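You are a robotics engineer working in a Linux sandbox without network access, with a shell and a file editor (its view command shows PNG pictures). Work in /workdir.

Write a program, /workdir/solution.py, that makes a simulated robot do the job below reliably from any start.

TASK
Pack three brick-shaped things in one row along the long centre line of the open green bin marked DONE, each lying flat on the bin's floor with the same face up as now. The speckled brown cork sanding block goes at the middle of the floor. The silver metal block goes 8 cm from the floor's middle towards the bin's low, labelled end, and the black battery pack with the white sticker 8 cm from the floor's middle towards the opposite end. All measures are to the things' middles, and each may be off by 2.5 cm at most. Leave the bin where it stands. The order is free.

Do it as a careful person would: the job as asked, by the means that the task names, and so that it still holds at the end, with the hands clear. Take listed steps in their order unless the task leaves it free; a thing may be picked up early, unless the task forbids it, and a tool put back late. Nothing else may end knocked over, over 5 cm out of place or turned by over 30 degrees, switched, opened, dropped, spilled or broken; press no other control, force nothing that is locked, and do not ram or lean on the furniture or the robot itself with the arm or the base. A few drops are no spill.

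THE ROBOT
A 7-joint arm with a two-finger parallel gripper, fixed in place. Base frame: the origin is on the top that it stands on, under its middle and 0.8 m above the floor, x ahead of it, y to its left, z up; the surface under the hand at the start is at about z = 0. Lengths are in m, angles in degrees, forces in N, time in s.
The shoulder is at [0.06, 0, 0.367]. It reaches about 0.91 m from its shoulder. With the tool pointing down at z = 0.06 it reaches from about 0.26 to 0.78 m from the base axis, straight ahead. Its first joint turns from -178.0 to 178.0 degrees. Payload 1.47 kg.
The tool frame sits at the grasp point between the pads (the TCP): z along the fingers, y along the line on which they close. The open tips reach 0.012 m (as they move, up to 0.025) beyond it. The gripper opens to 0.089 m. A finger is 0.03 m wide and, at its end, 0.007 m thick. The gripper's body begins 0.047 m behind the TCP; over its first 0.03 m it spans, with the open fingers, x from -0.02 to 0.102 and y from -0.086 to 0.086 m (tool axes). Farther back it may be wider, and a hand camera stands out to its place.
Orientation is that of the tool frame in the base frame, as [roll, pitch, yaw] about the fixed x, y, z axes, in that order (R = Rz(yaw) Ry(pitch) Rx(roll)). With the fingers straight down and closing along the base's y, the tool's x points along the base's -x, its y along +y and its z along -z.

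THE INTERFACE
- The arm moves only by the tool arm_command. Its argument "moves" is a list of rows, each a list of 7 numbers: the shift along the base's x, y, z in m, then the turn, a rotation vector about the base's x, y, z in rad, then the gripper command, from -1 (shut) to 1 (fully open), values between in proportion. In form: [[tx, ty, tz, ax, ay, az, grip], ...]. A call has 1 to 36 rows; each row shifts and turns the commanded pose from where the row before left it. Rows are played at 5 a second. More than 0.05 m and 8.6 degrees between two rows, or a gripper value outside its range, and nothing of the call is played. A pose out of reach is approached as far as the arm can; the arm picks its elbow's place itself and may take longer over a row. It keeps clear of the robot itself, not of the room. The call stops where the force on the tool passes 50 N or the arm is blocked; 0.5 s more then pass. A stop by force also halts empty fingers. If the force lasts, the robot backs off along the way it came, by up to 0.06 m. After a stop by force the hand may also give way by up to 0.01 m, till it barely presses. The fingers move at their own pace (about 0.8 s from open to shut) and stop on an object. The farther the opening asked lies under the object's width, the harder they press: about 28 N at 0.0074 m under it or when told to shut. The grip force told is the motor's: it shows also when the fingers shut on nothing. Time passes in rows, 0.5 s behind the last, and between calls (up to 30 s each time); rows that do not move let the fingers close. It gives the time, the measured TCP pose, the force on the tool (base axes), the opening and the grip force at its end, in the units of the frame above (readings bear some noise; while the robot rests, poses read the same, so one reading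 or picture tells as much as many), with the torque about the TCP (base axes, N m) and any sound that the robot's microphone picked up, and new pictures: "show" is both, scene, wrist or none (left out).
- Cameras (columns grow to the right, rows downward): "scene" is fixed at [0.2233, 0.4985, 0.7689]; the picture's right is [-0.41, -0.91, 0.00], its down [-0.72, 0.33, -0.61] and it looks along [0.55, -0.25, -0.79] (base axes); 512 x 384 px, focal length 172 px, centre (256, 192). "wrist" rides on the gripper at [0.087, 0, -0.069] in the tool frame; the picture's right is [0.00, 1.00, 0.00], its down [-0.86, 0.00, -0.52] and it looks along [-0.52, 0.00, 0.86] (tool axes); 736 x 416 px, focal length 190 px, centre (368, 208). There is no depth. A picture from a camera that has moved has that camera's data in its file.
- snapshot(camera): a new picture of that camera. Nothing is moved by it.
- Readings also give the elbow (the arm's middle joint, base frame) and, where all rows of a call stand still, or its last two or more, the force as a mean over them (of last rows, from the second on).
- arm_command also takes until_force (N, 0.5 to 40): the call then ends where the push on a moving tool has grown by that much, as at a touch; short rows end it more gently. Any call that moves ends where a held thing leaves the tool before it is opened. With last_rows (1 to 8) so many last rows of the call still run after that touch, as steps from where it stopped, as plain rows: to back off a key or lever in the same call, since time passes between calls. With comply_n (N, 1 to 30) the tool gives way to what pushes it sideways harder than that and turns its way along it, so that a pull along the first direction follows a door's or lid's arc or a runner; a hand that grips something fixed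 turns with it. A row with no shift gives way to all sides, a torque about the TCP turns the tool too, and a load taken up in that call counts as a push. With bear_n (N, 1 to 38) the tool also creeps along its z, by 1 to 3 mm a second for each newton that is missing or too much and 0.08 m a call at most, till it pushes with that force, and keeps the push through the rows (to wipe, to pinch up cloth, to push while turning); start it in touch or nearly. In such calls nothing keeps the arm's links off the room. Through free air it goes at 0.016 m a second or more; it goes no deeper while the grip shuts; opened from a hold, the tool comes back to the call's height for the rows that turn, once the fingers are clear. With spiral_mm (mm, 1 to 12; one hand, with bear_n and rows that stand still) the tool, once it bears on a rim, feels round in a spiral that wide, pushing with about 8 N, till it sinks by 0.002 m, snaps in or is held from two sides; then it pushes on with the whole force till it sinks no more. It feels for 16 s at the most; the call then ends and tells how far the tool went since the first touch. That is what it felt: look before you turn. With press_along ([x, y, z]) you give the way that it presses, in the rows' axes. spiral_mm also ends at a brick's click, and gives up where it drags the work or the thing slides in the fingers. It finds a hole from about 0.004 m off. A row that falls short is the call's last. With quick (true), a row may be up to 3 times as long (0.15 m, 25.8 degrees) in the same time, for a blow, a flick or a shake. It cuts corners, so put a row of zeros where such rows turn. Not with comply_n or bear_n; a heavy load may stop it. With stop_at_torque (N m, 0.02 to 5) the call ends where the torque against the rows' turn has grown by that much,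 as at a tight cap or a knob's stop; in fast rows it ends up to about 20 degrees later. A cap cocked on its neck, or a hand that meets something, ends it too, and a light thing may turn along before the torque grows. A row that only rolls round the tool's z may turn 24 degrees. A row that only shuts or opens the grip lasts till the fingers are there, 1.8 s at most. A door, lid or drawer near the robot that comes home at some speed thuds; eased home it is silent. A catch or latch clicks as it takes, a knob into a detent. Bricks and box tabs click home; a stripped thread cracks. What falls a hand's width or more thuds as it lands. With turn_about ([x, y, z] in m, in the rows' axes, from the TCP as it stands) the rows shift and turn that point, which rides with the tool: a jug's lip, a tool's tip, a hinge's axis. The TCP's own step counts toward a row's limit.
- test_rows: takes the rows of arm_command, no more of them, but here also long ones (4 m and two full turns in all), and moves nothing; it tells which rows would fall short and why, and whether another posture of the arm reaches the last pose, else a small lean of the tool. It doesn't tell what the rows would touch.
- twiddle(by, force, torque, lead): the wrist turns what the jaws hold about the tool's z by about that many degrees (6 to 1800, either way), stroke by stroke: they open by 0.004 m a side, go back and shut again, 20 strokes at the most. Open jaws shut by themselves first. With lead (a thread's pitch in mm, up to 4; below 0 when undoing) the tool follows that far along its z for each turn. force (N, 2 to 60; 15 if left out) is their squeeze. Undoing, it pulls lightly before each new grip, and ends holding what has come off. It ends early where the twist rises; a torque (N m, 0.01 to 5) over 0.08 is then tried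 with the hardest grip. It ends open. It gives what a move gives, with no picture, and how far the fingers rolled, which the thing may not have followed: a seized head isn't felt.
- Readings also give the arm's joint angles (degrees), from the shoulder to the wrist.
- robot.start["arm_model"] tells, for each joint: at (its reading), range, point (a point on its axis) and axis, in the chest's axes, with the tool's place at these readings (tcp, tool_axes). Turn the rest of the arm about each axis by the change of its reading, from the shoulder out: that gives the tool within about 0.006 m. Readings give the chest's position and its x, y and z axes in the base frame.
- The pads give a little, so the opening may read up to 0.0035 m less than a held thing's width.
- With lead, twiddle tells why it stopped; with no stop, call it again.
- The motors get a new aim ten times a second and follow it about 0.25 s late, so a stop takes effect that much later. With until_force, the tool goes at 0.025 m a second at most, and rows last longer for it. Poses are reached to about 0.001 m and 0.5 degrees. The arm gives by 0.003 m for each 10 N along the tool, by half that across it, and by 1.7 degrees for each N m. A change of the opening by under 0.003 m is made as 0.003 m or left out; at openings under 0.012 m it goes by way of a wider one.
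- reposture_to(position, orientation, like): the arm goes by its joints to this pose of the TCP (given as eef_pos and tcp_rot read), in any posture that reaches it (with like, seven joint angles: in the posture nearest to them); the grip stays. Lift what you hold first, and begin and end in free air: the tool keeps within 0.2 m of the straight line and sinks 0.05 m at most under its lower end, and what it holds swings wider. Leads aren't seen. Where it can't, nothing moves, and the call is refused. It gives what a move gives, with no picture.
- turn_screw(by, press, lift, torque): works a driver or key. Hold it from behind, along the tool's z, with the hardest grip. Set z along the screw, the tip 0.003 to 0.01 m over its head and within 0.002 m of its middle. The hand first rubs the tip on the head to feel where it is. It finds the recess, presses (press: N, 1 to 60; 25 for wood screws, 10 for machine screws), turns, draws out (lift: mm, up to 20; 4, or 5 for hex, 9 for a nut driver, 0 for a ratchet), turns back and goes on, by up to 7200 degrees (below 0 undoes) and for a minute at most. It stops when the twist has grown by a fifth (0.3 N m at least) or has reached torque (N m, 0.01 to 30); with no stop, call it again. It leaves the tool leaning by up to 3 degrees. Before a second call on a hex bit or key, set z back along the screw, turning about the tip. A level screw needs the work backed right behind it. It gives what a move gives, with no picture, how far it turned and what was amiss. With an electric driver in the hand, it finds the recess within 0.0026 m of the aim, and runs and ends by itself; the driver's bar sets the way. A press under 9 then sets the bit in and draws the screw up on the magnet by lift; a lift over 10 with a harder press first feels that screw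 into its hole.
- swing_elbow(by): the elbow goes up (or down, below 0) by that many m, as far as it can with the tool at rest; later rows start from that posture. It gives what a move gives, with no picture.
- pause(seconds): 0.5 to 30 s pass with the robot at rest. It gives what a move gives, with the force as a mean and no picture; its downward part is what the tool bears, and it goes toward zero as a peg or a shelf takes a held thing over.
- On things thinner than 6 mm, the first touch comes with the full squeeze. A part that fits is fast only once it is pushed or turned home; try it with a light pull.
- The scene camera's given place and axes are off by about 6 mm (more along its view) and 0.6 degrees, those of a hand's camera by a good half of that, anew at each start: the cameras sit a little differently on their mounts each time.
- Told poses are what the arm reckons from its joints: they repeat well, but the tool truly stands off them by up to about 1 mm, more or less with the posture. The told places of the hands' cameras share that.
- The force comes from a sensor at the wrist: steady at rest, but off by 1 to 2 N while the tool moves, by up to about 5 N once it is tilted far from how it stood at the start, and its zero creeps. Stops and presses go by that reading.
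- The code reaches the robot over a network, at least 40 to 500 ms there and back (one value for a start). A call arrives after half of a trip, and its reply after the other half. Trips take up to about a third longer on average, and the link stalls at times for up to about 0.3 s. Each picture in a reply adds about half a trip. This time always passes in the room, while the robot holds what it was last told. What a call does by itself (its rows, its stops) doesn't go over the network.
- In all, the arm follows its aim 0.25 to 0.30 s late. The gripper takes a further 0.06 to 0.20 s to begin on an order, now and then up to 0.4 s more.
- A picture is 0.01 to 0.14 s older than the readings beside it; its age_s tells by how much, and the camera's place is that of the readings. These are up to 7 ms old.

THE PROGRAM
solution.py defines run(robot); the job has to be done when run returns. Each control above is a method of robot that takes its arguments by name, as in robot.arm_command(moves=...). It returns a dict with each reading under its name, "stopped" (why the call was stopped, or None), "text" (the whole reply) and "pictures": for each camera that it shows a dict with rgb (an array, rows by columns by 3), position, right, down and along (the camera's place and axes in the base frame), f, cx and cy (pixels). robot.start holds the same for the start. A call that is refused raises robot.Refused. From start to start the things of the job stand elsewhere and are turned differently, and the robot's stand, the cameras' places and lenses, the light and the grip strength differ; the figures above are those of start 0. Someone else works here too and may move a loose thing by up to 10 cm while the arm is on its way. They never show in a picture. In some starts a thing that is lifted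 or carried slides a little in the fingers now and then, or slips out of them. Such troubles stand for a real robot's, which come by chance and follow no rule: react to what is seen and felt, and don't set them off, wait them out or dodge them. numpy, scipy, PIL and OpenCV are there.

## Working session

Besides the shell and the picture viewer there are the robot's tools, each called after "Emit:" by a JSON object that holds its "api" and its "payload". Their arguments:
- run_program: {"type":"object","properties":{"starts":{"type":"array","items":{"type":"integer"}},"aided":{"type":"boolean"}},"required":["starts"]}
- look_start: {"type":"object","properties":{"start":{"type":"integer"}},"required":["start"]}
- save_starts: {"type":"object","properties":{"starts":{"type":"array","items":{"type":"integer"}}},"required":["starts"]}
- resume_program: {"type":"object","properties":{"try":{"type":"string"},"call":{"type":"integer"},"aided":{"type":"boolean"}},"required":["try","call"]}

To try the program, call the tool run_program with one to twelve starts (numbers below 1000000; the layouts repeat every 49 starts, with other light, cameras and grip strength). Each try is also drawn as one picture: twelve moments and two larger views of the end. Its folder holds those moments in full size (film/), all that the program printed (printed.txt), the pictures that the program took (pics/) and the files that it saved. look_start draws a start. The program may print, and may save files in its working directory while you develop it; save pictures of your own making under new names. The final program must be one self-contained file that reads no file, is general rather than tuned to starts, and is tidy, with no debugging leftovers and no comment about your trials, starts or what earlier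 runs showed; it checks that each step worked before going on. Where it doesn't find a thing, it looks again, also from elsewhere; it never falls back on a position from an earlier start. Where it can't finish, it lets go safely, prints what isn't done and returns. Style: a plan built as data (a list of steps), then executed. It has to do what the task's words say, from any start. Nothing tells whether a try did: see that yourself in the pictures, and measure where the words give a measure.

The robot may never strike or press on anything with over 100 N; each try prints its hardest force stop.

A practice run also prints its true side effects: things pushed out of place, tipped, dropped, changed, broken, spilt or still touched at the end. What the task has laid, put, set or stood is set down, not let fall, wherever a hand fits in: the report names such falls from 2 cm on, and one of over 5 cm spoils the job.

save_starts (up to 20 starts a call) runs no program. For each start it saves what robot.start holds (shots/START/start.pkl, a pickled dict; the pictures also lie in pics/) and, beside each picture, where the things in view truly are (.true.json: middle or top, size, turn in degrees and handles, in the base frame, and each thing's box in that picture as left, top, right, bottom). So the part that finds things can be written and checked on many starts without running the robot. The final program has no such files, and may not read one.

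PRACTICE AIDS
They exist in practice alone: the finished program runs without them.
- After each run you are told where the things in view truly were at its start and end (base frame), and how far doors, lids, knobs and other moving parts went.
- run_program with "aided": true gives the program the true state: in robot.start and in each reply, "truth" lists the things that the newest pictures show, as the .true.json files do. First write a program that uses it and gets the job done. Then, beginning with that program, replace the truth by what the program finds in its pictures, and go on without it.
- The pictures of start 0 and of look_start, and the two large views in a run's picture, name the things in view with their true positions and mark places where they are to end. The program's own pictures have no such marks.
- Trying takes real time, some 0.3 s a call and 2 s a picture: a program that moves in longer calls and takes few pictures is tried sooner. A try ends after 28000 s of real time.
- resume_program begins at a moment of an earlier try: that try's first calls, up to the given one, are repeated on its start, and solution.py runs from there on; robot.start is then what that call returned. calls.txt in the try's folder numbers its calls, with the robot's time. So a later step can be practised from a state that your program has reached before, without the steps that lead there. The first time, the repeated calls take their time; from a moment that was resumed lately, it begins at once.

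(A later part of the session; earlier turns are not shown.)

```bash
cd /workdir && cat src/a_head.py src/b_vision.py
```

```text
"""Packs the cork block, the silver block and the battery pack in a row in the green bin.

Things are found by fitting their known outlines to the camera pictures. Every handling is
planned as a list of steps against a model of the hand, the arm and the bench, and the steps
are then carried out and checked one by one. A thing that can't be gripped well where it lies
is first dragged or pushed to a better place.
"""
import itertools
from dataclasses import dataclass, field
from functools import cached_property

import cv2
import numpy as np
from scipy.ndimage import grey_erosion, maximum_filter
from scipy.spatial import ConvexHull
from scipy.spatial.transform import Rotation

# ---------------------------------------------------------------- geometry


def unit(vectors):
    return vectors / np.maximum(np.linalg.norm(vectors, axis=-1, keepdims=True), 1e-9)


def dot(a, b):
    return np.sum(a * b, axis=-1)


def wrap(degrees, period=360):
    return (degrees + period / 2) % period - period / 2


def grid(*axes):
    """All combinations of the given values, one to a row."""
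    return np.array(list(itertools.product(*axes)), float)


def frame(x=0, y=0, z=0, roll=0, pitch=0, yaw=0):
    """The 4x4 pose with this position and these angles; arrays give a stack of poses."""
    values = np.stack(np.broadcast_arrays(x, y, z, roll, pitch, yaw), -1).astype(float)
    shape = values.shape[:-1]
    turns = Rotation.from_euler("xyz", values[..., 3:].reshape(-1, 3), degrees=True)
    pose = np.zeros(shape + (4, 4))
    pose[..., :3, :3] = turns.as_matrix().reshape(shape + (3, 3))
    pose[..., :3, 3] = values[..., :3]
    pose[..., 3, 3] = 1
    return pose


def shifted(pose, offset):
    """The pose moved by an offset in base axes."""
    offset = np.asarray(offset, float)
    return frame(offset[..., 0], offset[..., 1], offset[..., 2]) @ pose


def turned(pose, vectors):
    return vectors @ np.swapaxes(pose[..., :3, :3], -1, -2)


def placed(pose, points):
    return turned(pose, points) + pose[..., None, :3, 3]


def place_of(pose):
    return pose[..., :3, 3]


def yaw_of(pose):
    return np.degrees(np.arctan2(pose[..., 1, 0], pose[..., 0, 0]))


inverse = np.linalg.inv
UP = np.array([0.0, 0.0, 1.0])
CORNERS = grid((-0.5, 0.5), (-0.5, 0.5), (-0.5, 0.5))


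@dataclass
class Box:
    pose: np.ndarray
    size: np.ndarray

    def distance(self, points):
        """Signed distance of the points from the box."""
        beyond = np.abs((points - place_of(self.pose)) @ self.pose[:3, :3]) - np.asarray(self.size) / 2
        outside = np.maximum(beyond, 0)
        deepest = np.maximum(np.maximum(beyond[..., 0], beyond[..., 1]), beyond[..., 2])
        return np.sqrt(np.einsum("...i,...i", outside, outside)) + np.minimum(deepest, 0)

    def ray_length(self, eye, rays):
        """How far each ray runs, in its own lengths, till it meets the box."""
        start = (eye - place_of(self.pose)) @ self.pose[:3, :3]
        along = rays @ self.pose[:3, :3] + 1e-9
        reach = np.sign(along) * np.asarray(self.size) / 2
        enter, leave = ((-reach - start) / along).max(-1), ((reach - start) / along).min(-1)
        return np.where((enter < leave) & (enter > 0), enter, np.inf)


# ---------------------------------------------------------------- the robot's own shape

SHOULDER = np.array([0.06, 0.0, 0.367])
UPPER_ARM, FOREARM = np.hypot(0.0525, 0.293), np.hypot(0.0775, 0.3425)
UPPER_ARM_BEND, FOREARM_BEND = np.arctan2(0.0525, 0.293), np.arctan2(0.0775, 0.3425)
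WRIST_LENGTH, WRIST_OFFSET = 0.247, 0.076
FULL_OPENING = 0.089
FINGER_WIDTH, FINGER_THICKNESS = 0.03, 0.007
HAND_CAMERA = np.array([0.087, 0.0, -0.069])
CAMERA_SLANT = 31.0
PLATE = Box(frame(0, 0.045, 0.085), (0.28, 0.35, 0.03))
ARM_FOOT = Box(frame(0.06, 0, 0.26), (0.13, 0.13, 0.32))
STAND_COLUMNS = (  # x, y, radius, top: pedestal, the arm's foot, pole, the pole's foot
    (0.0, 0.0, 0.15, 0.07), (0.06, 0.0, 0.066, 0.42), (-0.11, 0.17, 0.03, 1.5), (-0.11, 0.17, 0.045, 0.13))


def tip_reach(opening):
    """How far the finger tips stand beyond the TCP at this opening."""
    return np.sqrt(0.055 ** 2 - (opening / 2 - 0.009) ** 2) - 0.030


def hand_spheres(opening):
    """Spheres that cover the hand, as rows of x, y, z and radius in tool axes; fingers first."""
    half, tip = opening / 2, tip_reach(opening)
    crank = np.arctan2(tip + 0.030, half - 0.009) - np.radians(25)
    knuckle = [(0, 0.035 + arm * np.cos(crank), -0.091 + arm * np.sin(crank), 0.009) for arm in (0.047, 0.03)]
    finger = [(x, half + out, tip - back, radius) for out, back, radius, xs in (
        (0.0035, 0.003, 0.004, np.linspace(-0.012, 0.012, 5)), (0.0035, 0.010, 0.004, np.linspace(-0.012, 0.012, 5)),
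        (0.0065, 0.020, 0.007, (-0.009, 0, 0.009)), (0.0065, 0.031, 0.007, (-0.009, 0, 0.009)),
        (0.010, 0.043, 0.009, (-0.008, 0.008)), (0.017, 0.053, 0.010, (-0.007, 0.007)),
        (0.025, 0.062, 0.010, (-0.006, 0.006))) for x in xs]
    body = [(0, y, -0.071, 0.026) for y in (-0.028, 0, 0.028)] + [
        (0, -0.022, -0.10, 0.033), (0, 0.022, -0.10, 0.033), (0, -0.011, -0.135, 0.04), (0, 0.011, -0.135, 0.04),
        (0, 0, -0.17, 0.045), (0, 0, -0.21, 0.045), (0, 0, -0.25, 0.045), (-0.044, 0, -0.099, 0.025),
        (0.093, 0, -0.083, 0.019), (0.07, 0, -0.10, 0.011), (0.05, 0, -0.112, 0.011)]
    side = np.array(finger + knuckle)
    return np.vstack([np.stack([side, side * [1, -1, 1, 1]], 1).reshape(-1, 4), body])


FINGER_SPHERES, TIP_SPHERES = 48, 32

# ---------------------------------------------------------------- what is looked for


@dataclass
class Outline:
    """Points on a body's edges, where `inside` colour meets `outside` colour when the edge is a contour."""
    edges: list  # per edge: start, end, the two face normals, the outward direction
    inside: str
    outside: str
    weight: float = 1.0

    def __post_init__(self):
        start, end, *normals = np.swapaxes(np.array(self.edges, float), 0, 1)
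        lengths = np.linalg.norm(end - start, axis=1)
        counts = np.ceil(min(6 * len(lengths), 70) * lengths / lengths.sum()).astype(int)
        edge = np.repeat(np.arange(len(counts)), counts)
        share = np.concatenate([(np.arange(count) + 0.8) / (count + 0.6) for count in counts])
        self.points = start[edge] + share[:, None] * (end - start)[edge]
        self.spans = ((end - start) / counts[:, None])[edge]
        self.first, self.second, self.outward = (normal[edge] for normal in normals)


def solid_edges(corners):
    """The edges of the convex body with these corners."""
    hull = ConvexHull(corners)
    normals = hull.equations[:, :3]
    return [(*hull.points[np.delete(hull.simplices[face], corner)], normals[face], normals[other], normals[face] + normals[other])
            for face, others in enumerate(hull.neighbors) for corner, other in enumerate(others)
            if face < other and normals[face] @ normals[other] < 0.98]


def bevelled(size, top, bottom):
    """The corners of a box whose upper and lower corners are cut back by these widths."""
    cuts = np.where(CORNERS[:, 2:] > 0, top, bottom)
    return np.vstack([CORNERS * (size - 2 * cuts * (1 - axis)) for axis in np.eye(3)])


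def decal_edges(middle, across, along, normal):
    corners = np.array(middle) + np.array([(-1, -1), (1, -1), (1, 1), (-1, 1)]) @ np.array([across, along]) / 2
    return [(a, b, normal, (0, 0, 0), (a + b) / 2 - middle) for a, b in zip(corners, np.roll(corners, -1, 0))]


BIN_LENGTH, BIN_WIDTH, BIN_HEIGHT, BIN_LOW_END, BIN_CUT = 0.26, 0.20, 0.089, 0.045, 0.044
BIN_WALL, BIN_LIP, BIN_FLOOR = 0.004, 0.0035, 0.004


def bin_walls(pose):
    x, y, thick = BIN_LENGTH / 2, BIN_WIDTH / 2, BIN_WALL + BIN_LIP
    inset = (BIN_WALL - BIN_LIP) / 2
    walls = [Box(frame(end * (x - BIN_WALL / 2), 0, height / 2), (BIN_WALL, BIN_WIDTH, height))
             for end, height in ((1, BIN_HEIGHT), (-1, BIN_LOW_END + 0.003))]
    for side in (inset - y, y - inset):
        walls += [Box(frame(BIN_CUT / 2, side, BIN_HEIGHT / 2), (BIN_LENGTH - BIN_CUT, thick, BIN_HEIGHT)),
                  Box(frame(BIN_CUT - x, side, 0.045, pitch=45), (0.064, thick, 0.064))]
    return [Box(pose @ wall.pose, wall.size) for wall in walls]


def finger_outline(opening):
    """The finger ends as a picture shows them, less their bevelled tips."""
    size, tip = np.array([FINGER_WIDTH + 0.002, FINGER_THICKNESS, 0.012]), tip_reach(opening) - 0.0026
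    edges = [edge for side in (-1, 1)
             for edge in solid_edges(CORNERS * size + (0, side * (opening + FINGER_THICKNESS) / 2, tip - size[2] / 2))
             if max(edge[0][2], edge[1][2]) > tip - 0.001]
    return Outline(edges, "black", "not black")


@dataclass(eq=False)
class Thing:
    name: str
    size: np.ndarray  # long side, short side, height
    colour: str
    outlines: list
    slot: float = None  # its goal along the bin's centre line, towards the high end
    looks: tuple = ()  # how its top and its underside differ
    pose: np.ndarray = None
    doubt: float = np.inf  # how far off the pose may be
    support: float = 0.0  # how well the last picture bore the pose out
    last_seen: np.ndarray = None
    set_down: bool = False  # the hand laid it where it is
    disturbed: bool = False  # it fell or was pushed, so it may lie on any face or lean on something

    @property
    def is_bin(self):
        return self.slot is None

    @cached_property
    def fill(self):
        """Points that show its colour from any side."""
        if self.is_bin:
            return grid(np.linspace(-0.1, 0.11, 6), np.linspace(-0.085, 0.085, 5), (0.045,))
        return grid(np.linspace(-0.4, 0.4, 5), (-0.3, 0, 0.3), (-0.1, 0.35)) * self.size

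    def boxes(self):
        if self.pose is None:
            return []
        return bin_walls(self.pose) if self.is_bin else [Box(self.pose, self.size)]


def make_bricks():
    """The three things, in the order in which none has to be carried over another."""
    battery, cork, silver = np.array([(0.075, 0.05, 0.045), (0.11, 0.062, 0.03), (0.07, 0.045, 0.022)])
    sticker = Outline(decal_edges((0, 0, battery[2] / 2), (0.036, 0, 0), (0, 0.038, 0), UP), "white", "black")
    return [Thing("battery pack", battery, "black or white",
                  [Outline(solid_edges(bevelled(battery, 0.006, 0.006)), "black", "not black"), sticker], 0.08, ("white", "black")),
            Thing("cork sanding block", cork, "cork",
                  [Outline(solid_edges(bevelled(cork, 0.003, 0.002)), "cork", "not cork")], 0.0, ("speckled", "not speckled")),
            Thing("silver block", silver, "grey", [Outline(solid_edges(CORNERS * silver), "dull", "green")], -0.08)]


def make_bin():
    """The bin; its frame lies under the floor's middle, with x towards the high end."""
    x, y = BIN_LENGTH / 2, BIN_WIDTH / 2
    side = np.array([(-x, y, 0), (x, y, 0), (-x, y, BIN_LOW_END),
                     (BIN_CUT - x, y + BIN_LIP, BIN_HEIGHT), (x, y + BIN_LIP, BIN_HEIGHT)])
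    label = decal_edges((-x, 0, 0.022), (0, 0.155, 0), (0, 0, 0.035), (-1, 0, 0))
    return Thing("bin", np.array([BIN_LENGTH, BIN_WIDTH, BIN_HEIGHT]), "bin", [
        Outline(solid_edges(np.vstack([side, side * [1, -1, 1]])), "bin", "not bin"), Outline(label, "dull", "green", 0.3)])


# ---------------------------------------------------------------- pictures


def above(values, level, softness):
    return 0.5 + 0.5 * np.tanh((values - level) / softness)


def colour_maps(rgb):
    """For each kind of surface, how much each pixel looks like it (0 to 1)."""
    smooth = cv2.GaussianBlur(rgb.astype(np.float32), (0, 0), 0.6) + 8
    light = smooth[..., 1]
    red, blue = np.log(smooth[..., 0] / light), np.log(smooth[..., 2] / light)
    grain = np.abs(np.log(light / cv2.GaussianBlur(light, (0, 0), 3)))
    matlike = (red < -0.35) & (blue < -0.1) & (blue > -0.42) & (light > 55)
    mat_red, mat_blue, mat_light = ((np.median(red[matlike]), np.median(blue[matlike]), np.percentile(light[matlike], 60))
                                    if matlike.mean() > 0.02 else (-0.65, -0.27, 115.0))
    light, pale = light / mat_light, 0.55 * max(mat_red, -0.7)
    green = above(-red, -pale, 0.08) * above(-blue, 0.04, 0.06)
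    bin_green = green * above(-blue, 0.14 - mat_blue, 0.05)
    plain = above(-np.hypot(red, blue), -0.3, 0.08)
    maps = {"green": green, "bin": bin_green, "mat": green - bin_green, "plain": plain, "bright": above(light, 1.05, 0.1),
            "cork": above(red, 0.02, 0.08) * above(-blue, 0.17, 0.06) * above(blue + 1.5 * red, -0.55, 0.1),
            "speckled": above(cv2.GaussianBlur(grain, (0, 0), 3), 0.03, 0.01),
            "dull": above(-np.hypot(red, blue), pale - 0.03, 0.08) * above(light, 0.42, 0.08),
            "grey": plain * above(light, 0.62, 0.08), "white": plain * above(light, 1.0, 0.2),
            "black": above(-light, -0.72, 0.12) * above(red, -0.42, 0.1)}
    maps.update({"rgb": rgb, "black or white": np.maximum(maps["black"], plain)})
    maps.update({"not " + name: 1 - maps[name] for name in ("bin", "cork", "speckled", "black")})
    return {name: values.astype(np.float32) for name, values in maps.items()}


class View:
    """One picture with its camera; `hand` is the tool's pose and opening if the camera rides on it."""

    def __init__(self, picture, hand=None):
        self.told_eye = self.eye = np.array(picture["position"], float)
        self.axes = np.array([picture[name] for name in ("right", "down", "along")], float)
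        self.focal, self.centre = picture["f"], np.array([picture["cx"], picture["cy"]]) - 0.5
        self.maps, self.blurs, self.hand = colour_maps(picture["rgb"]), {}, hand
        self.height, self.width = picture["rgb"].shape[:2]
        pixels = np.stack(np.meshgrid(np.arange(0.5, self.width, 2), np.arange(0.5, self.height, 2)), -1)
        self.rays = unit((pixels - self.centre) / self.focal @ self.axes[:2] + self.axes[2])
        self.correct(np.zeros(3), 0.005)

    def correct(self, mount_error, doubt=0.0015):
        """Moves a hand camera to where it truly sits, and notes which pixels the hand covers."""
        self.open = np.ones(self.rays.shape[:2], bool)
        if self.hand is None:
            return
        tool, opening = self.hand
        self.eye = self.told_eye + tool[:3, :3] @ mount_error
        spheres = hand_spheres(opening)[:FINGER_SPHERES]
        towards = placed(tool, spheres[:, :3]) - self.eye
        self.open = (self.rays @ towards.T < np.sqrt(dot(towards, towards) - (spheres[:, 3] + doubt) ** 2)).all(-1)
        body_edge = self.project(placed(tool, np.array([[0.025, 0, -0.047 + doubt]])))[0, 1]
        self.open[int(body_edge / 2):] = False

    def project(self, points):
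        seen = (points - self.eye) @ self.axes.T
        pixels = seen[..., :2] / np.maximum(seen[..., 2:], 1e-3) * self.focal + self.centre
        return np.where(seen[..., 2:] > 0.01, np.clip(pixels, -1e4, 1e4), -1e4)

    def colour(self, name, blur=0.0):
        level = int(np.round(2 * np.log2(max(blur, 0.5))))
        if (name, level) not in self.blurs:
            self.blurs[name, level] = cv2.GaussianBlur(self.maps[name], (0, 0), 2 ** (level / 2))
        return self.blurs[name, level]

    def unhidden(self, boxes, nearer_than=np.inf):
        """The pixels that show neither the hand nor one of the boxes."""
        clear = self.open.copy()
        for box in boxes:
            corners = self.project(placed(box.pose, CORNERS * box.size)) / 2
            behind = corners.min() == -5e3
            (left, top), (right, bottom) = np.maximum([corners.min(0), corners.max(0) + 2 + behind * 1e4], 0).astype(int)
            window = np.s_[top:bottom, left:right]
            clear[window] &= box.ray_length(self.eye, self.rays[window]) >= nearer_than
        return cv2.resize(clear.astype(np.float32), (self.width, self.height))

    def read(self, image, points):
        return read(image, self.project(points))


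def read(image, pixels):
    """The image's values at these pixels; 0 beyond its border."""
    flat = pixels.reshape(-1, pixels.shape[-2], 2).astype(np.float32)
    return cv2.remap(image, flat, None, cv2.INTER_LINEAR).reshape(pixels.shape[:-1] + image.shape[2:])


@dataclass
class Trace:
    """What a view shows across the points of a contour; one row for each pose."""
    points: np.ndarray
    across: np.ndarray  # the direction out of the contour, square to the line of sight
    in_sight: np.ndarray  # each point's share of the contour, 0 where it is hidden
    strength: np.ndarray  # how clearly there is an edge near it
    offset: np.ndarray  # how far out that edge lies


def trace(view, mask, outline, poses, step, strict):
    """Looks across the outline's contour, four steps to each side, for its edge in the picture."""
    points = placed(poses, outline.points)
    rays = unit(points - view.eye)
    contour = (dot(turned(poses, outline.first), rays) < 0) != (dot(turned(poses, outline.second), rays) < 0)
    across = np.cross(turned(poses, outline.spans), rays)
    lengths = contour * np.linalg.norm(across, axis=-1)
    across = unit(across) * np.sign(dot(across, turned(poses, outline.outward)))[..., None]
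    pixel = max(np.median((points - view.eye) @ view.axes[2]), 0.05) / view.focal
    step, steps = max(step, 0.7 * pixel), np.arange(-6, 7)
    pixels = view.project(points)
    line = pixels[..., None, :] + steps[:, None] * (view.project(points + step * across) - pixels)[..., None, :]
    inside, outside, shades = (read(view.colour(name, 0.6 * step / pixel), line) for name in (outline.inside, outline.outside, "rgb"))
    contrast = inside[..., :-4] * outside[..., 4:] * np.exp(-(steps[2:-2] / 4.5) ** 4)
    slope = shades[..., 3:-1, :] - shades[..., 1:-3, :]
    edge = contrast ** 2 * (dot(slope, slope) + 10)
    offset = step * (edge @ steps[2:-2]) / (np.sum(edge, -1) + 1e-6)
    in_sight = lengths * read(mask, line[..., [4, 8], :]).prod(-1) / (lengths.sum(-1, keepdims=True) + 1e-9)
    strength = above(contrast.max(-1), 0.4, 0.15) / (1 + (offset / (2 * step)) ** 4) ** strict
    return Trace(points, across, in_sight, strength, offset)


ANY_WAY = np.eye(6)  # ways to move, as rows: shift along and turn about the base axes
ON_THE_LEVEL, SHIFTING = ANY_WAY[[0, 1, 5]], ANY_WAY[:3]


@dataclass
class Fit:
    pose: np.ndarray
    support: float  # how well the pictures bear it out, 0 to 1
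    in_sight: float  # share of its contour that isn't hidden
    doubt: float

    @property
    def merit(self):
        return self.support * self.in_sight ** 0.25


class Fitter:
    """Fits a thing's outlines to a set of views, in which the boxes may hide part of it."""

    def __init__(self, thing, views, near, boxes, freedoms=ON_THE_LEVEL):
        self.thing, self.views, self.freedoms, self.lever = thing, views, freedoms, thing.size[0] / 3
        ranges = [np.linalg.norm(view.eye - near) for view in views]
        self.masks = [view.unhidden(boxes, np.inf if thing.is_bin else far) for view, far in zip(views, ranges)]
        doubts = np.array([0.01 * far + (0.001 if view.hand else 0.01) for view, far in zip(views, ranges)])
        self.weights, self.doubt = 1 / doubts / np.sum(1 / doubts), doubts.min()

    def traces(self, poses, step, strict=False):
        return [(weight * outline.weight, trace(view, mask, outline, poses, step, strict)) for outline in self.thing.outlines
                for view, mask, weight in zip(self.views, self.masks, self.weights)]

    def equations(self, poses, traces):
        """The least-squares equations for the move that lays each pose's contour on the edges found."""
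        matrix = vector = 0
        for weight, found in traces:
            turning = np.cross(found.points - place_of(poses)[:, None], found.across) / self.lever
            slopes = np.concatenate([found.across, turning], -1) @ self.freedoms.T
            weighted = np.swapaxes(slopes * (weight * found.in_sight * found.strength)[..., None], 1, 2)
            matrix, vector = matrix + weighted @ slopes, vector + weighted @ found.offset[..., None]
        return matrix + 0.01 * np.eye(len(self.freedoms)), vector

    def improved(self, poses, step):
        moves = np.linalg.solve(*self.equations(poses, self.traces(poses, step)))[..., 0] @ self.freedoms
        poses = shifted(poses, moves[:, :3])
        poses[:, :3, :3] = Rotation.from_rotvec(moves[:, 3:] / self.lever).as_matrix() @ poses[:, :3, :3]
        return poses

    def filled(self, poses):
        """How much of the thing shows its colour at each pose, as far as it is in sight."""
        points, shown, in_sight = placed(poses, self.thing.fill), 0.01, 0.02
        for view, mask, weight in zip(self.views, self.masks, self.weights):
            seen = weight * view.read(mask, points)
            shown += np.mean(seen * view.read(view.maps[self.thing.colour], points), -1)
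            in_sight += np.mean(seen, -1)
        return shown / in_sight

    def right_way_round(self, pose):
        """Above 0 where the thing's top and underside look as they should at this pose, below 0 where not."""
        evidence = 0
        for side, colour in zip((0.5, -0.5), self.thing.looks):
            points = placed(pose, grid((-0.2, -0.1, 0, 0.1, 0.2), (-0.25, 0, 0.25), (side,)) * self.thing.size)
            for view, mask, weight in zip(self.views, self.masks, self.weights):
                facing = np.clip(unit(view.eye - points) @ pose[:3, 2] * side * 4 - 0.3, 0, 1) * view.read(mask, points)
                evidence += weight * np.mean(facing * (view.read(view.colour(colour), points) - 0.5))
        return evidence

    def judged(self, poses, step=0.0012):
        """The fits of these poses, the best first."""
        traces = self.traces(poses, step, strict=True)
        sums = np.array([[weight * np.sum(found.in_sight * found.strength, -1), weight * found.in_sight.sum(-1)]
                         for weight, found in traces])
        confirmed, in_sight = np.swapaxes(sums.reshape(len(self.thing.outlines), -1, 2, len(poses)).sum(1), 0, 1)
        supports = np.minimum(confirmed.sum(0) / (in_sight.sum(0) + 0.04), np.min((2 * confirmed + 0.1) / (in_sight + 0.1), 0)
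                              + self.thing.is_bin)
        supports *= np.minimum(1, self.filled(poses) / 0.75)
        firmness = np.linalg.eigvalsh(self.equations(poses, traces)[0])[:, 0]
        fits = map(Fit, poses, supports, in_sight[0], self.doubt * np.sqrt(0.3 / np.minimum(firmness, 0.3)))
        return sorted(fits, key=lambda fit: -fit.support)

    def refined(self, poses, step, kept=6):
        """Draws the poses onto the picture's edges, from coarse steps to fine; the best fit comes first."""
        while step > 0.0005:
            poses = self.improved(self.improved(poses, step), step)
            step *= 0.6
            if len(poses) > kept:
                poses = np.array([fit.pose for fit in self.judged(poses, step)[:max(kept, len(poses) // 2)]])
        return self.judged(poses)


def mount_error(view):
    """Where the hand camera sits, against its told place, as the fingers in its picture show."""
    tool, opening = view.hand
    fingers = Thing("fingers", np.full(3, FINGER_WIDTH), "black", [finger_outline(opening)], 0)
    fitter = Fitter(fingers, [view], place_of(tool), [], SHIFTING)
    fitter.masks = [np.ones_like(view.maps["mat"])]
    return place_of(inverse(fitter.refined(tool[None], 0.002)[0].pose) @ tool)


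# ---------------------------------------------------------------- the bench from above

CELL = 0.005
CHART_CORNER = np.array([-0.8, -1.2])
CHART = np.stack(np.meshgrid(np.arange(-0.8, 1.3, CELL), np.arange(-1.2, 1.2, CELL)), -1)


def chart_points(height):
    return np.concatenate([CHART, np.full(CHART.shape[:2] + (1,), height)], -1)


def chart_value(chart, points):
    cells = np.clip(np.round((points[..., :2] - CHART_CORNER) / CELL).astype(int), 0, np.array(chart.shape[::-1]) - 1)
    return chart[cells[..., 1], cells[..., 0]]


def spread(chart, metres):
    return cv2.GaussianBlur(chart, (0, 0), metres / CELL)


def likely_places(thing, view, allowed, count=4):
    """The places on the chart where the view shows a patch of the thing's colours and size."""
    points = chart_points(thing.size[2] / (2 if thing.is_bin else 1))
    mask = view.unhidden([PLATE, ARM_FOOT])
    if thing.colour == "black or white" and not thing.disturbed:
        dark, light = (view.read(view.maps[colour] * mask, points) for colour in ("black", "white"))
        response = 4 * (spread(light, 0.012) - spread(light, 0.045)) * spread(dark, 0.022)
    else:
        patch = view.read(view.maps[thing.colour] * mask, points)
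        response = spread(patch, thing.size[1] / 4) - spread(patch, thing.size[0] * 0.6)
    peaks = (response == maximum_filter(response, int(thing.size[1] / CELL))) & (response > 0.12) & allowed
    return CHART[peaks][np.argsort(-response[peaks])[:count]]


def fit_near(thing, views, spot, boxes):
    """Fits a thing that lies flat at about this spot, however it is turned; the best fit comes first."""
    fitter = Fitter(thing, views, spot, boxes)
    fits = fitter.refined(frame(*spot, yaw=np.arange(0, 180, 15)), thing.size[1] / 10)
    if thing.is_bin:
        turns = np.array([fit.pose for fit in fits[:3]])[:, None] @ frame(yaw=np.arange(0, 360, 90))
        fits = fitter.refined(turns.reshape(-1, 4, 4), 0.012, kept=12)
    return fits


FACES = frame(roll=[0, 180, 90, -90, 0, 0], pitch=[0, 0, 0, 0, 90, -90])  # a thing turned to lie on each of its faces
HALF_TURNS = frame(roll=[0, 180])


def face_of(poses):
    """Which of FACES a thing at these poses is nearest to; 0 is the right way up."""
    return np.argmax(poses[..., 2, :3] @ FACES[:, 2, :3].T, -1)


def as_lying(thing):
    """The thing as a box whose z axis is the one nearest to upright, and the turn from that box to the thing."""
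    face = FACES[face_of(thing.pose)]
    return Box(thing.pose @ inverse(face), np.abs(face[:3, :3]) @ thing.size), face


def resting_poses(thing, ground, yaws):
    """The thing on each of its faces and turned by each of the yaws, over this point on the ground."""
    lying = shifted(FACES, (np.abs(FACES[:, 2, :3]) @ thing.size / 2)[:, None] * UP)
    return (frame(*ground, yaw=yaws) @ lying[:, None]).reshape(-1, 4, 4)


def is_propped(thing, pose, boxes):
    """Whether a thing could stay at this pose: it touches one of the boxes, and sinks into nothing."""
    points = placed(pose, grid(*[np.linspace(-0.5, 0.5, 11)] * 3) * thing.size)
    return points[:, 2].min() > -0.005 and abs(min(box.distance(points).min() for box in boxes)) < 0.006


def fit_tumbled(thing, views, ground, boxes):
    """Fits a thing near this point on the ground that may lie on any face, or lean on something."""
    poses, step = resting_poses(thing, ground, np.arange(0, 180, 22.5)), thing.size[1] / 10
    fitter = Fitter(thing, views, ground, boxes)
    fits = fitter.refined(poses, step, kept=12)
    if fits[0].support < 0.85:
        tilts = frame(roll=[0, 30, -30, 0, 0], pitch=[0, 0, 0, 30, -30])
        poses = shifted(poses[:, None] @ tilts, 0.015 * UP).reshape(-1, 4, 4)
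        fits += [Fit(fit.pose, fit.support - 0.08, fit.in_sight, fitter.doubt)
                 for fit in Fitter(thing, views, ground, boxes, ANY_WAY).refined(poses, step, kept=24)
                 if is_propped(thing, fit.pose, boxes)]
    fits = [Fit(fit.pose @ turn, fit.support, fit.in_sight, fit.doubt) for fit in fits for turn in HALF_TURNS]
    return max(fits, key=lambda fit: fit.merit + 0.02 * fit.pose[2, 2] + 0.5 * fitter.right_way_round(fit.pose))
```

```bash
cd /workdir && cat src/c_room.py src/d_motion.py src/e_world.py
```

```text
WALL_SETBACK, CLUTTER_HEIGHT = 0.07, 0.05


def distance_to(cells):
    return np.minimum(cv2.distanceTransform((~cells).astype(np.uint8), cv2.DIST_L2, 5) * CELL, 10)


def without_slivers(cells, width):
    return distance_to(distance_to(~cells) > width / 2) <= width / 2


class Bench:
    """What the pictures have shown of the bench: its mat, the clutter on it and the wall behind it."""

    def __init__(self):
        self.mat, self.plain, self.searched = (np.zeros(CHART.shape[:2], bool) for _ in range(3))
        self.darker_side, self.wall_normal, self.wall_offset = np.zeros(3), UP, np.inf
        self.inside = self.clutter_gap = np.ones(CHART.shape[:2], np.float32)

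    def note(self, view, boxes):
        points = chart_points(0)
        ranges = np.linalg.norm(points - view.eye, axis=-1)
        shown = (view.read(view.unhidden(boxes), points) > 0.9) & (ranges < 2.4 * view.eye[2])
        self.mat |= without_slivers(shown & (view.read(view.maps["mat"], points) > 0.7), 0.015)
        if view.hand:
            self.searched |= shown & (ranges < 0.55)
            self.plain |= shown & (view.read(view.maps["plain"], points) > 0.5)
        top = without_slivers(self.mat, 0.06)
        top = self.mat & (distance_to(top) < 0.2) | (np.linalg.norm(CHART, axis=-1) < 0.1)
        border = cv2.convexHull(cv2.findNonZero(top.astype(np.uint8)))
        covered = cv2.fillConvexPoly(np.zeros(top.shape, np.uint8), border, 1) > 0
        self.inside = distance_to(~covered) - distance_to(covered)
        self.find_wall(view, border[:, 0] * CELL + CHART_CORNER)

    def note_clutter(self, boxes):
        """Clutter is whatever stands on the mat, plain in colour, and isn't one of the boxes."""
        clutter = self.plain & ~self.mat & (self.inside > 0)
        for box in [*boxes, Box(PLATE.pose, (0.3, 0.37, 0.2))]:
            clutter[clutter] = box.distance(chart_points(0)[clutter]) > 0.02
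        self.clutter_gap = distance_to(without_slivers(clutter, 0.025))

    def find_wall(self, view, corners):
        """The wall runs along that long side beyond which the pictures are darker; the aisle's floor is bright."""
        normals = frame(yaw=np.arange(0, 180, 0.5))[:, :3, 0]
        normal = normals[np.argmin(np.ptp(corners @ normals[:, :2].T, axis=0))]
        clear = view.unhidden([PLATE])
        for side in (normal, -normal):
            along = np.cross(side, UP)
            spread_out = corners @ along[:2]
            points = grid(np.linspace(spread_out.min(), spread_out.max(), 30), [np.max(corners @ side[:2]) + WALL_SETBACK],
                          (0.11, 0.15, 0.19)) @ [along, side, UP]
            in_front = (points[0] - view.eye) @ side > 0
            self.darker_side += side * (view.read((1 - 2 * view.maps["bright"]) * clear, points).mean() if in_front else -1)
        self.wall_normal = normal * np.sign(normal @ self.darker_side)
        self.wall_offset = np.max(corners @ self.wall_normal[:2]) + WALL_SETBACK
# ---------------------------------------------------------------- postures and routes

IMPOSSIBLE = 100.0
MARGIN, TIGHT_MARGIN = 0.004, 0.0012  # the least room beside the hand: as a rule, and where nothing else will do
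SAG = 0.02  # how far a carried thing may have slid down in the fingers
TURNED_DOWN = frame(roll=180)


def posture(tools):
    """The joint angles, elbow and wrist with which the arm, its elbow up, holds the tool at these poses."""
    along = tools[..., :3, 2]
    flange = place_of(tools) - WRIST_LENGTH * along
    lever = outward = unit((flange - SHOULDER) * [1, 1, 0])
    for _ in range(4):
        lever = unit(lever - dot(lever, along)[..., None] * along)
        wrist = flange - WRIST_OFFSET * lever
        out = unit((wrist - SHOULDER) * [1, 1, 0])
        ahead, high = dot(wrist - SHOULDER, out), wrist[..., 2] - SHOULDER[2]
        span = np.hypot(ahead, high) + 1e-6
        upper = np.arctan2(ahead, high) - np.arccos(np.clip(
            (UPPER_ARM ** 2 + span ** 2 - FOREARM ** 2) / (2 * UPPER_ARM * span), -1, 1))
        lower = np.arctan2(ahead - UPPER_ARM * np.sin(upper), high - UPPER_ARM * np.cos(upper)) + FOREARM_BEND
        forearm = np.sin(lower)[..., None] * out + np.cos(lower)[..., None] * UP
        across = forearm - dot(forearm, along)[..., None] * along
        found, lever = lever, across * np.sign(dot(across, outward))[..., None] + 0.3 * outward
    elbow = SHOULDER + UPPER_ARM * (np.sin(upper)[..., None] * out + np.cos(upper)[..., None] * UP)
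    bend = np.arctan2(dot(found, forearm), dot(along, forearm))
    hinge, level = np.cross(found, along), np.cross(UP, out)
    fold = (lower - upper + UPPER_ARM_BEND) % (2 * np.pi)
    joints = [np.arctan2(out[..., 1], out[..., 0]), upper - UPPER_ARM_BEND, 0 * upper, fold,
              np.arctan2(dot(np.cross(level, hinge), forearm), dot(level, hinge)), bend,
              np.arctan2(-dot(tools[..., :3, 0], hinge), dot(tools[..., :3, 0], found))]
    return np.degrees(np.stack(joints, -1)), elbow, wrist


def chain(joints):
    """The tool's pose, the elbow and the wrist at these joint angles."""
    q = np.moveaxis(np.asarray(joints, float), -1, 0)
    elbow = frame(*SHOULDER, pitch=q[1], yaw=q[0]) @ frame(yaw=q[2]) @ frame(0.0525, 0, 0.293, pitch=q[3])
    wrist = elbow @ frame(-0.0775, 0, 0.3425, pitch=q[5], yaw=q[4])
    return wrist @ frame(-WRIST_OFFSET, 0, WRIST_LENGTH, yaw=q[6] + 180), place_of(elbow), place_of(wrist)


def from_polar(bearing, radius, height, lean, sway, spin):
    """A tool pose about the shoulder's axis; without lean, sway and spin it points down, camera outwards."""
    return frame(SHOULDER[0], yaw=bearing) @ frame(radius, 0, height, sway, -lean) @ frame(yaw=spin) @ TURNED_DOWN


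def polar_place(point):
    x, y, _ = np.moveaxis(point - SHOULDER, -1, 0)
    return np.degrees(np.arctan2(y, x)), np.hypot(x, y)


def to_polar(tool):
    bearing, radius = polar_place(place_of(tool))
    pitch, sway, spin = Rotation.from_matrix((frame(yaw=-bearing) @ tool @ TURNED_DOWN)[:3, :3]).as_euler("YXZ", degrees=True)
    last_joint = posture(tool)[0][6]
    return np.array([bearing, radius, tool[2, 3], -pitch, sway, wrap(spin + last_joint) - last_joint])


def backed(tools, distance):
    """The tool drawn back along its own axis; several distances add a last axis to the stack."""
    back = frame(z=-np.asarray(distance, float))
    return tools @ back if back.ndim == 2 else tools[..., None, :, :] @ back


def pinch(margin, least, comfortable):
    """A cost that grows as a margin shrinks from comfortable (0) to the least allowed (1), and then leaps."""
    return np.maximum((comfortable - margin) / (comfortable - least), 0) ** 2 + IMPOSSIBLE * (margin < least)


class Room:
    """Rates tool poses by the room that they leave between the robot, its load and everything else."""

    def __init__(self, world, without=None, least=MARGIN):
        self.world, self.bench, self.boxes, self.least = world, world.bench, [PLATE, *world.boxes(without)], least

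    def gap(self, points, radii):
        """The least distance of each set of spheres from the boxes and the robot's stand."""
        gaps = [box.distance(points) for box in self.boxes]
        for x, y, radius, top in STAND_COLUMNS:
            aside, over = np.hypot(points[..., 0] - x, points[..., 1] - y) - radius, points[..., 2] - top
            gaps.append(np.where((aside > 0) & (over > 0), np.hypot(aside, over), np.maximum(aside, over)))
        return (np.min(gaps, 0) - radii).min(-1)

    def clutter(self, points, radii):
        gaps = np.hypot(chart_value(self.bench.clutter_gap, points), np.maximum(points[..., 2] - CLUTTER_HEIGHT, 0)) - radii
        return 4 * np.clip(1 - gaps.min(-1) / 0.02, 0, 2) ** 2

    def wall(self, points, radii):
        return pinch((self.bench.wall_offset - points @ self.bench.wall_normal - radii).min(-1), 0.08, 0.14)

    def body_strain(self, tools, elbow, wrist, opening, comfort, least):
        spheres = hand_spheres(opening)
        points, radii = placed(tools, spheres[:, :3]), spheres[:, 3]
        arm = np.stack([elbow, (elbow + wrist) / 2, (elbow + 3 * wrist) / 4, wrist], -2)
        heights = points[..., 2] - radii - self.world.ground_under(place_of(tools))[..., 2:]
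        return (pinch(self.gap(points, radii), least, comfort) + self.clutter(points, radii) + self.wall(points, radii)
                + pinch(heights[..., FINGER_SPHERES:].min(-1), 0.008, 0.02) + IMPOSSIBLE * (heights.min(-1) < 0.001)
                + self.wall(arm, 0.07) + pinch(self.gap(arm, 0.055), 0.002, 0.03))

    def strain(self, tools, opening, comfort=0.015):
        """How ill the arm and the empty hand fit at these poses."""
        joints, elbow, wrist = posture(tools)
        span = np.linalg.norm(wrist - SHOULDER, axis=-1)
        folded = polar_place(place_of(backed(tools, WRIST_LENGTH)))[1]
        return (self.body_strain(tools, elbow, wrist, opening, comfort, self.least) + pinch(UPPER_ARM + FOREARM - span, 0.004, 0.025)
                + pinch(span, 0.15, 0.18) + pinch(folded, 0.17, 0.22) + 3 * pinch(180 - np.abs(joints[..., 6]), 0, 45)
                + 2 * pinch(180 - np.abs(joints[..., 0]), 3, 70) + IMPOSSIBLE * self.failed_near(tools))

    def failed_near(self, tools):
        near = np.zeros(tools.shape[:-2], bool)
        for pose in self.world.failed:
            near |= np.linalg.norm((tools - pose)[..., :3, :] * [0.05, 0.05, 0.05, 1], axis=(-2, -1)) < 0.015
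        return near

    def load_strain(self, thing, poses, comfort=0.015, least=MARGIN):
        """How ill a thing fits at these poses."""
        points = placed(poses, thing.outlines[0].points)
        off_bench = 3 * np.clip((0.07 - chart_value(self.bench.inside, place_of(poses))) / 0.04, 0, 3) ** 2
        return pinch(self.gap(points, 0), least, comfort) + self.clutter(points, 0) + off_bench

    def carrying_strain(self, thing, poses):
        """How ill a thing is carried at these poses: best low, and over nothing but free mat or floor."""
        underside = placed(poses, CORNERS * thing.size)[..., 2].min(-1)
        dropped = shifted(poses, -underside[..., None] * UP)
        sagged = np.minimum(self.load_strain(thing, shifted(poses, -SAG * UP), 0.025), 1.5)
        return (3 * (self.load_strain(thing, poses, 0.03) + sagged) + pinch(underside, 0.005, 0.045) + (underside / 0.1) ** 2
                + np.minimum(2 * self.load_strain(thing, dropped, 0.02), 4))

    def route(self, start, goal, opening, thing=None, grip=None):
        """The cost and the tool poses of the best way between two poses; a thing may be held in the given grip."""
        for detour in (0, 0.32):
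            tools, ends = lattice(start, goal, detour)
            costs = 0.2 + 2 * self.strain(tools, opening, 0.04)
            if thing is None:
                costs += np.maximum(0.16 - tools[..., 2, 3], 0) * 10
            else:
                costs += self.carrying_strain(thing, tools @ inverse(grip))
            if self.world.in_bin(place_of(start)):  # straight up is a way out, however tight
                upwards = np.s_[0, ends[0][1]:, ends[0][2]]
                costs[upwards] = np.minimum(costs[upwards], IMPOSSIBLE / 2)
            costs[ends[0]] = costs[ends[1]] = 0.1
            nodes = cheapest_way(costs, *ends)
            if costs[nodes].max() < 2:
                break
        return costs[nodes].sum() if costs[nodes].max() < IMPOSSIBLE else np.inf, tools[nodes]

    def swing_strain(self, joints, goals, opening, thing=None, grip=None):
        """How ill the arm fits on its way by the joints from these angles to each of the tool poses."""
        ends = posture(goals)[0]
        tools, elbow, wrist = chain(np.linspace(np.broadcast_to(joints, ends.shape), ends, 24, axis=-2))
        gone = place_of(tools) - place_of(tools)[..., :1, :]
        astray = np.linalg.norm(np.cross(gone, unit(gone[..., -1:, :])), axis=-1)
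        costs = self.body_strain(tools, elbow, wrist, opening, 0.08, 0.02) + IMPOSSIBLE * (astray > 0.18)
        if thing is not None:
            costs += self.carrying_strain(thing, tools @ inverse(grip))
        return costs[..., 2:].max(-1)


def lattice(start, goal, detour):
    """Tool poses between two poses, by progress, height and step to the side, and the indices of the two."""
    first, last = to_polar(start), to_polar(goal) + [1e-3, 0, 0, 0, 0, 0]
    swing = np.radians(np.clip(abs(last[0] - first[0]), 1e-4, 100))
    count = 3 + int(np.max(np.abs(last - first) / [1.5 / max(first[1], last[1]), 0.026, 1, 8, 8, 10]))
    share = np.linspace(0, 1, count)
    bearing, _, _, *turns = (first + share[:, None] * (last - first)).T
    chord = np.sin(swing) / (np.sin((1 - share) * swing) / first[1] + np.sin(share * swing) / last[1])
    line = place_of(from_polar(bearing, chord, 0, 0, 0, 0))
    steps = np.arange(-detour, detour + 0.01, 0.032)
    places = line[:, None] + steps[:, None] * unit(np.cross(np.gradient(line, axis=0), UP))[:, None]
    heights = np.arange(min(first[2], last[2]), max(first[2], last[2], 0.18) + 0.08, 0.018)
    tools = from_polar(*np.array(polar_place(places))[:, :, None], heights[:, None], *np.array(turns)[..., None, None])
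    ends = [(index, np.argmin(np.abs(heights - pose[2, 3])), len(steps) // 2) for index, pose in ((0, start), (count - 1, goal))]
    tools[ends[0]], tools[ends[1]] = start, goal
    return tools, ends


def cheapest_way(costs, start, goal):
    """The index of the cheapest chain of neighbouring cells from start to goal."""
    moves = grid(*[(-1, 0, 1)] * costs.ndim).astype(int)
    lengths = np.linalg.norm(moves, axis=1)
    to_go, last = np.full(costs.shape, np.inf), None
    to_go[goal] = 0
    while not np.array_equal(to_go, last):
        last, to_go = to_go, np.minimum(to_go, costs + grey_erosion(
            to_go, structure=-0.3 * lengths.reshape((3,) * costs.ndim), mode="nearest"))
    nodes = [start]
    while nodes[-1] != goal:
        around = np.clip(nodes[-1] + moves, 0, np.array(costs.shape) - 1)
        nodes.append(tuple(around[np.argmin(to_go[tuple(around.T)] + 0.3 * lengths)]))
    return tuple(np.transpose(nodes))
# ---------------------------------------------------------------- what is known

CONFIRMED = 0.007  # the doubt under which a pose is good enough to act on
SURE, PLAUSIBLE = 0.66, 0.45  # levels of support
WITHIN_REACH = polar_place(chart_points(0))[1] < 1.0


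def mismatch(thing, first, second):
    """How far the thing's corners lie apart between two poses."""
    corners = CORNERS * thing.size
    gaps = np.linalg.norm(placed(first, corners)[:, None] - placed(second, corners), axis=-1)
    return gaps.diagonal().max() if thing.is_bin else gaps.min(1).max()


class World:
    """The bench, the bin and the three things, as the pictures have shown them so far."""

    def __init__(self):
        self.bench, self.bin, self.bricks = Bench(), make_bin(), make_bricks()
        self.things = [self.bin, *self.bricks]
        self.failed = []  # tool poses that the arm didn't get to

    def boxes(self, without=None):
        return [box for thing in self.things if thing is not without for box in thing.boxes()]

    def screens(self, thing=None):
        """What may hide the thing from a camera."""
        return [PLATE, ARM_FOOT, *self.boxes(thing)]

    def in_bin(self, points):
        if self.bin.pose is None:
            return np.zeros(points.shape[:-1], bool)
        return Box(self.bin.pose, self.bin.size).distance(points * [1, 1, 0]) < 0

    def ground_under(self, points):
        return points * [1, 1, 0] + BIN_FLOOR * self.in_bin(points)[..., None] * UP

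    def resting_at(self, thing, point):
        return point * [1, 1, 0] if thing.is_bin else self.ground_under(point) + thing.size[2] / 2 * UP

    def slot_error(self, thing):
        if max(thing.doubt, self.bin.doubt) > CONFIRMED or thing.pose[2, 2] < 0.99:
            return np.inf
        return np.linalg.norm((inverse(self.bin.pose) @ thing.pose)[:2, 3] - [thing.slot, 0])

    def update(self, view, held=None):
        """Takes in a picture: follows the things that are known well, and looks for the others."""
        self.bench.note(view, self.screens())
        for thing in self.things:
            if thing is not held and thing.doubt <= CONFIRMED and view.hand:
                self.follow(thing, view)
            if thing is not held and thing.doubt > CONFIRMED:
                self.seek(thing, view)
        self.bench.note_clutter(self.boxes())

    def follow(self, thing, view):
        fitter = Fitter(thing, [view], place_of(thing.pose), self.screens(thing))
        if fitter.doubt > 0.005 or fitter.judged(thing.pose[None])[0].in_sight < 0.4:
            return
        fit = fitter.refined(thing.pose[None], 0.002)[0]
        if fit.support < PLAUSIBLE:
            thing.doubt, thing.support = 2 * CONFIRMED, 0
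        elif fit.support > SURE and (fit.doubt < 1.3 * thing.doubt or mismatch(thing, fit.pose, thing.pose) > 2 * fit.doubt):
            thing.pose, thing.doubt, thing.support = fit.pose, min(fit.doubt, CONFIRMED), fit.merit

    def candidates(self, thing, view):
        """The spots at which the thing is worth fitting: where it is thought to be, and where its colour shows."""
        allowed = (self.bench.inside > -0.03) & WITHIN_REACH
        if not view.hand:
            allowed &= ~self.bench.searched
        if thing.pose is not None and thing.disturbed:
            allowed &= np.linalg.norm(CHART - thing.pose[:2, 3], axis=-1) < 0.2
        guesses = [place_of(thing.pose)] if thing.pose is not None and view.hand else []
        return guesses + [np.append(spot, 0) for spot in likely_places(thing, view, allowed)]

    def is_taken(self, thing, pose):
        return not thing.is_bin and any(other.support > SURE and np.linalg.norm(place_of(other.pose - pose)[:2]) < 0.03
                                        for other in self.bricks[:self.bricks.index(thing)])

    def seek(self, thing, view):
        """Takes the thing's best fit in the view, if that is better than what is known."""
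        for spot in self.candidates(thing, view):
            fit, *rivals = fit_near(thing, [view], self.resting_at(thing, spot), self.screens(thing))
            unclear = any(rival.support > fit.support - 0.05 and mismatch(thing, rival.pose, fit.pose) > 0.02 for rival in rivals)
            if unclear or fit.support < SURE or fit.in_sight < (0.7 if thing.is_bin else 0.45):
                fit.doubt = max(fit.doubt, 2 * CONFIRMED)
            away = np.inf if thing.pose is None else np.linalg.norm(place_of(fit.pose - thing.pose))
            if away < 0.05:
                better = fit.doubt < 0.8 * thing.doubt or fit.merit > thing.support and (
                    fit.doubt < 1.2 * thing.doubt or thing.support == 0)
            elif away < 0.15:
                better = fit.merit > thing.support or fit.doubt <= CONFIRMED < thing.doubt
            else:
                better = thing.pose is None or fit.merit > max(thing.support, SURE)
            if better and fit.merit > PLAUSIBLE and not self.is_taken(thing, fit.pose):
                thing.pose, thing.doubt, thing.support = fit.pose, fit.doubt, fit.merit

    def seek_tumbled(self, thing, views):
        """Takes the best fit of a disturbed thing in several views."""
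        fit = max((fit_tumbled(thing, views, self.ground_under(spot), self.screens(thing))
                   for spot in self.candidates(thing, views[-1])[:3]), key=lambda fit: fit.merit)
        thing.doubt = min(fit.doubt, CONFIRMED) if fit.merit > SURE else 2 * CONFIRMED
        if fit.merit > PLAUSIBLE:
            thing.pose, thing.support = fit.pose, fit.merit

    def forget(self, thing):
        thing.last_seen, thing.pose, thing.doubt, thing.support = place_of(thing.pose), None, np.inf, 0

    def next_to_search(self, thing, eye):
        """The place most worth a look: much of the bench around it is unseen, and it is near."""
        unseen = (self.bench.inside > 0.02) & ~self.bench.searched & WITHIN_REACH & (np.linalg.norm(CHART, axis=-1) > 0.16)
        near = eye if thing.last_seen is None else thing.last_seen
        worth = spread(unseen.astype(np.float32), 0.08) * unseen / (0.3 + np.linalg.norm(CHART - near[:2], axis=-1))
        if worth.max() > 0.1:
            return np.append(CHART.reshape(-1, 2)[np.argmax(worth)], 0)
```

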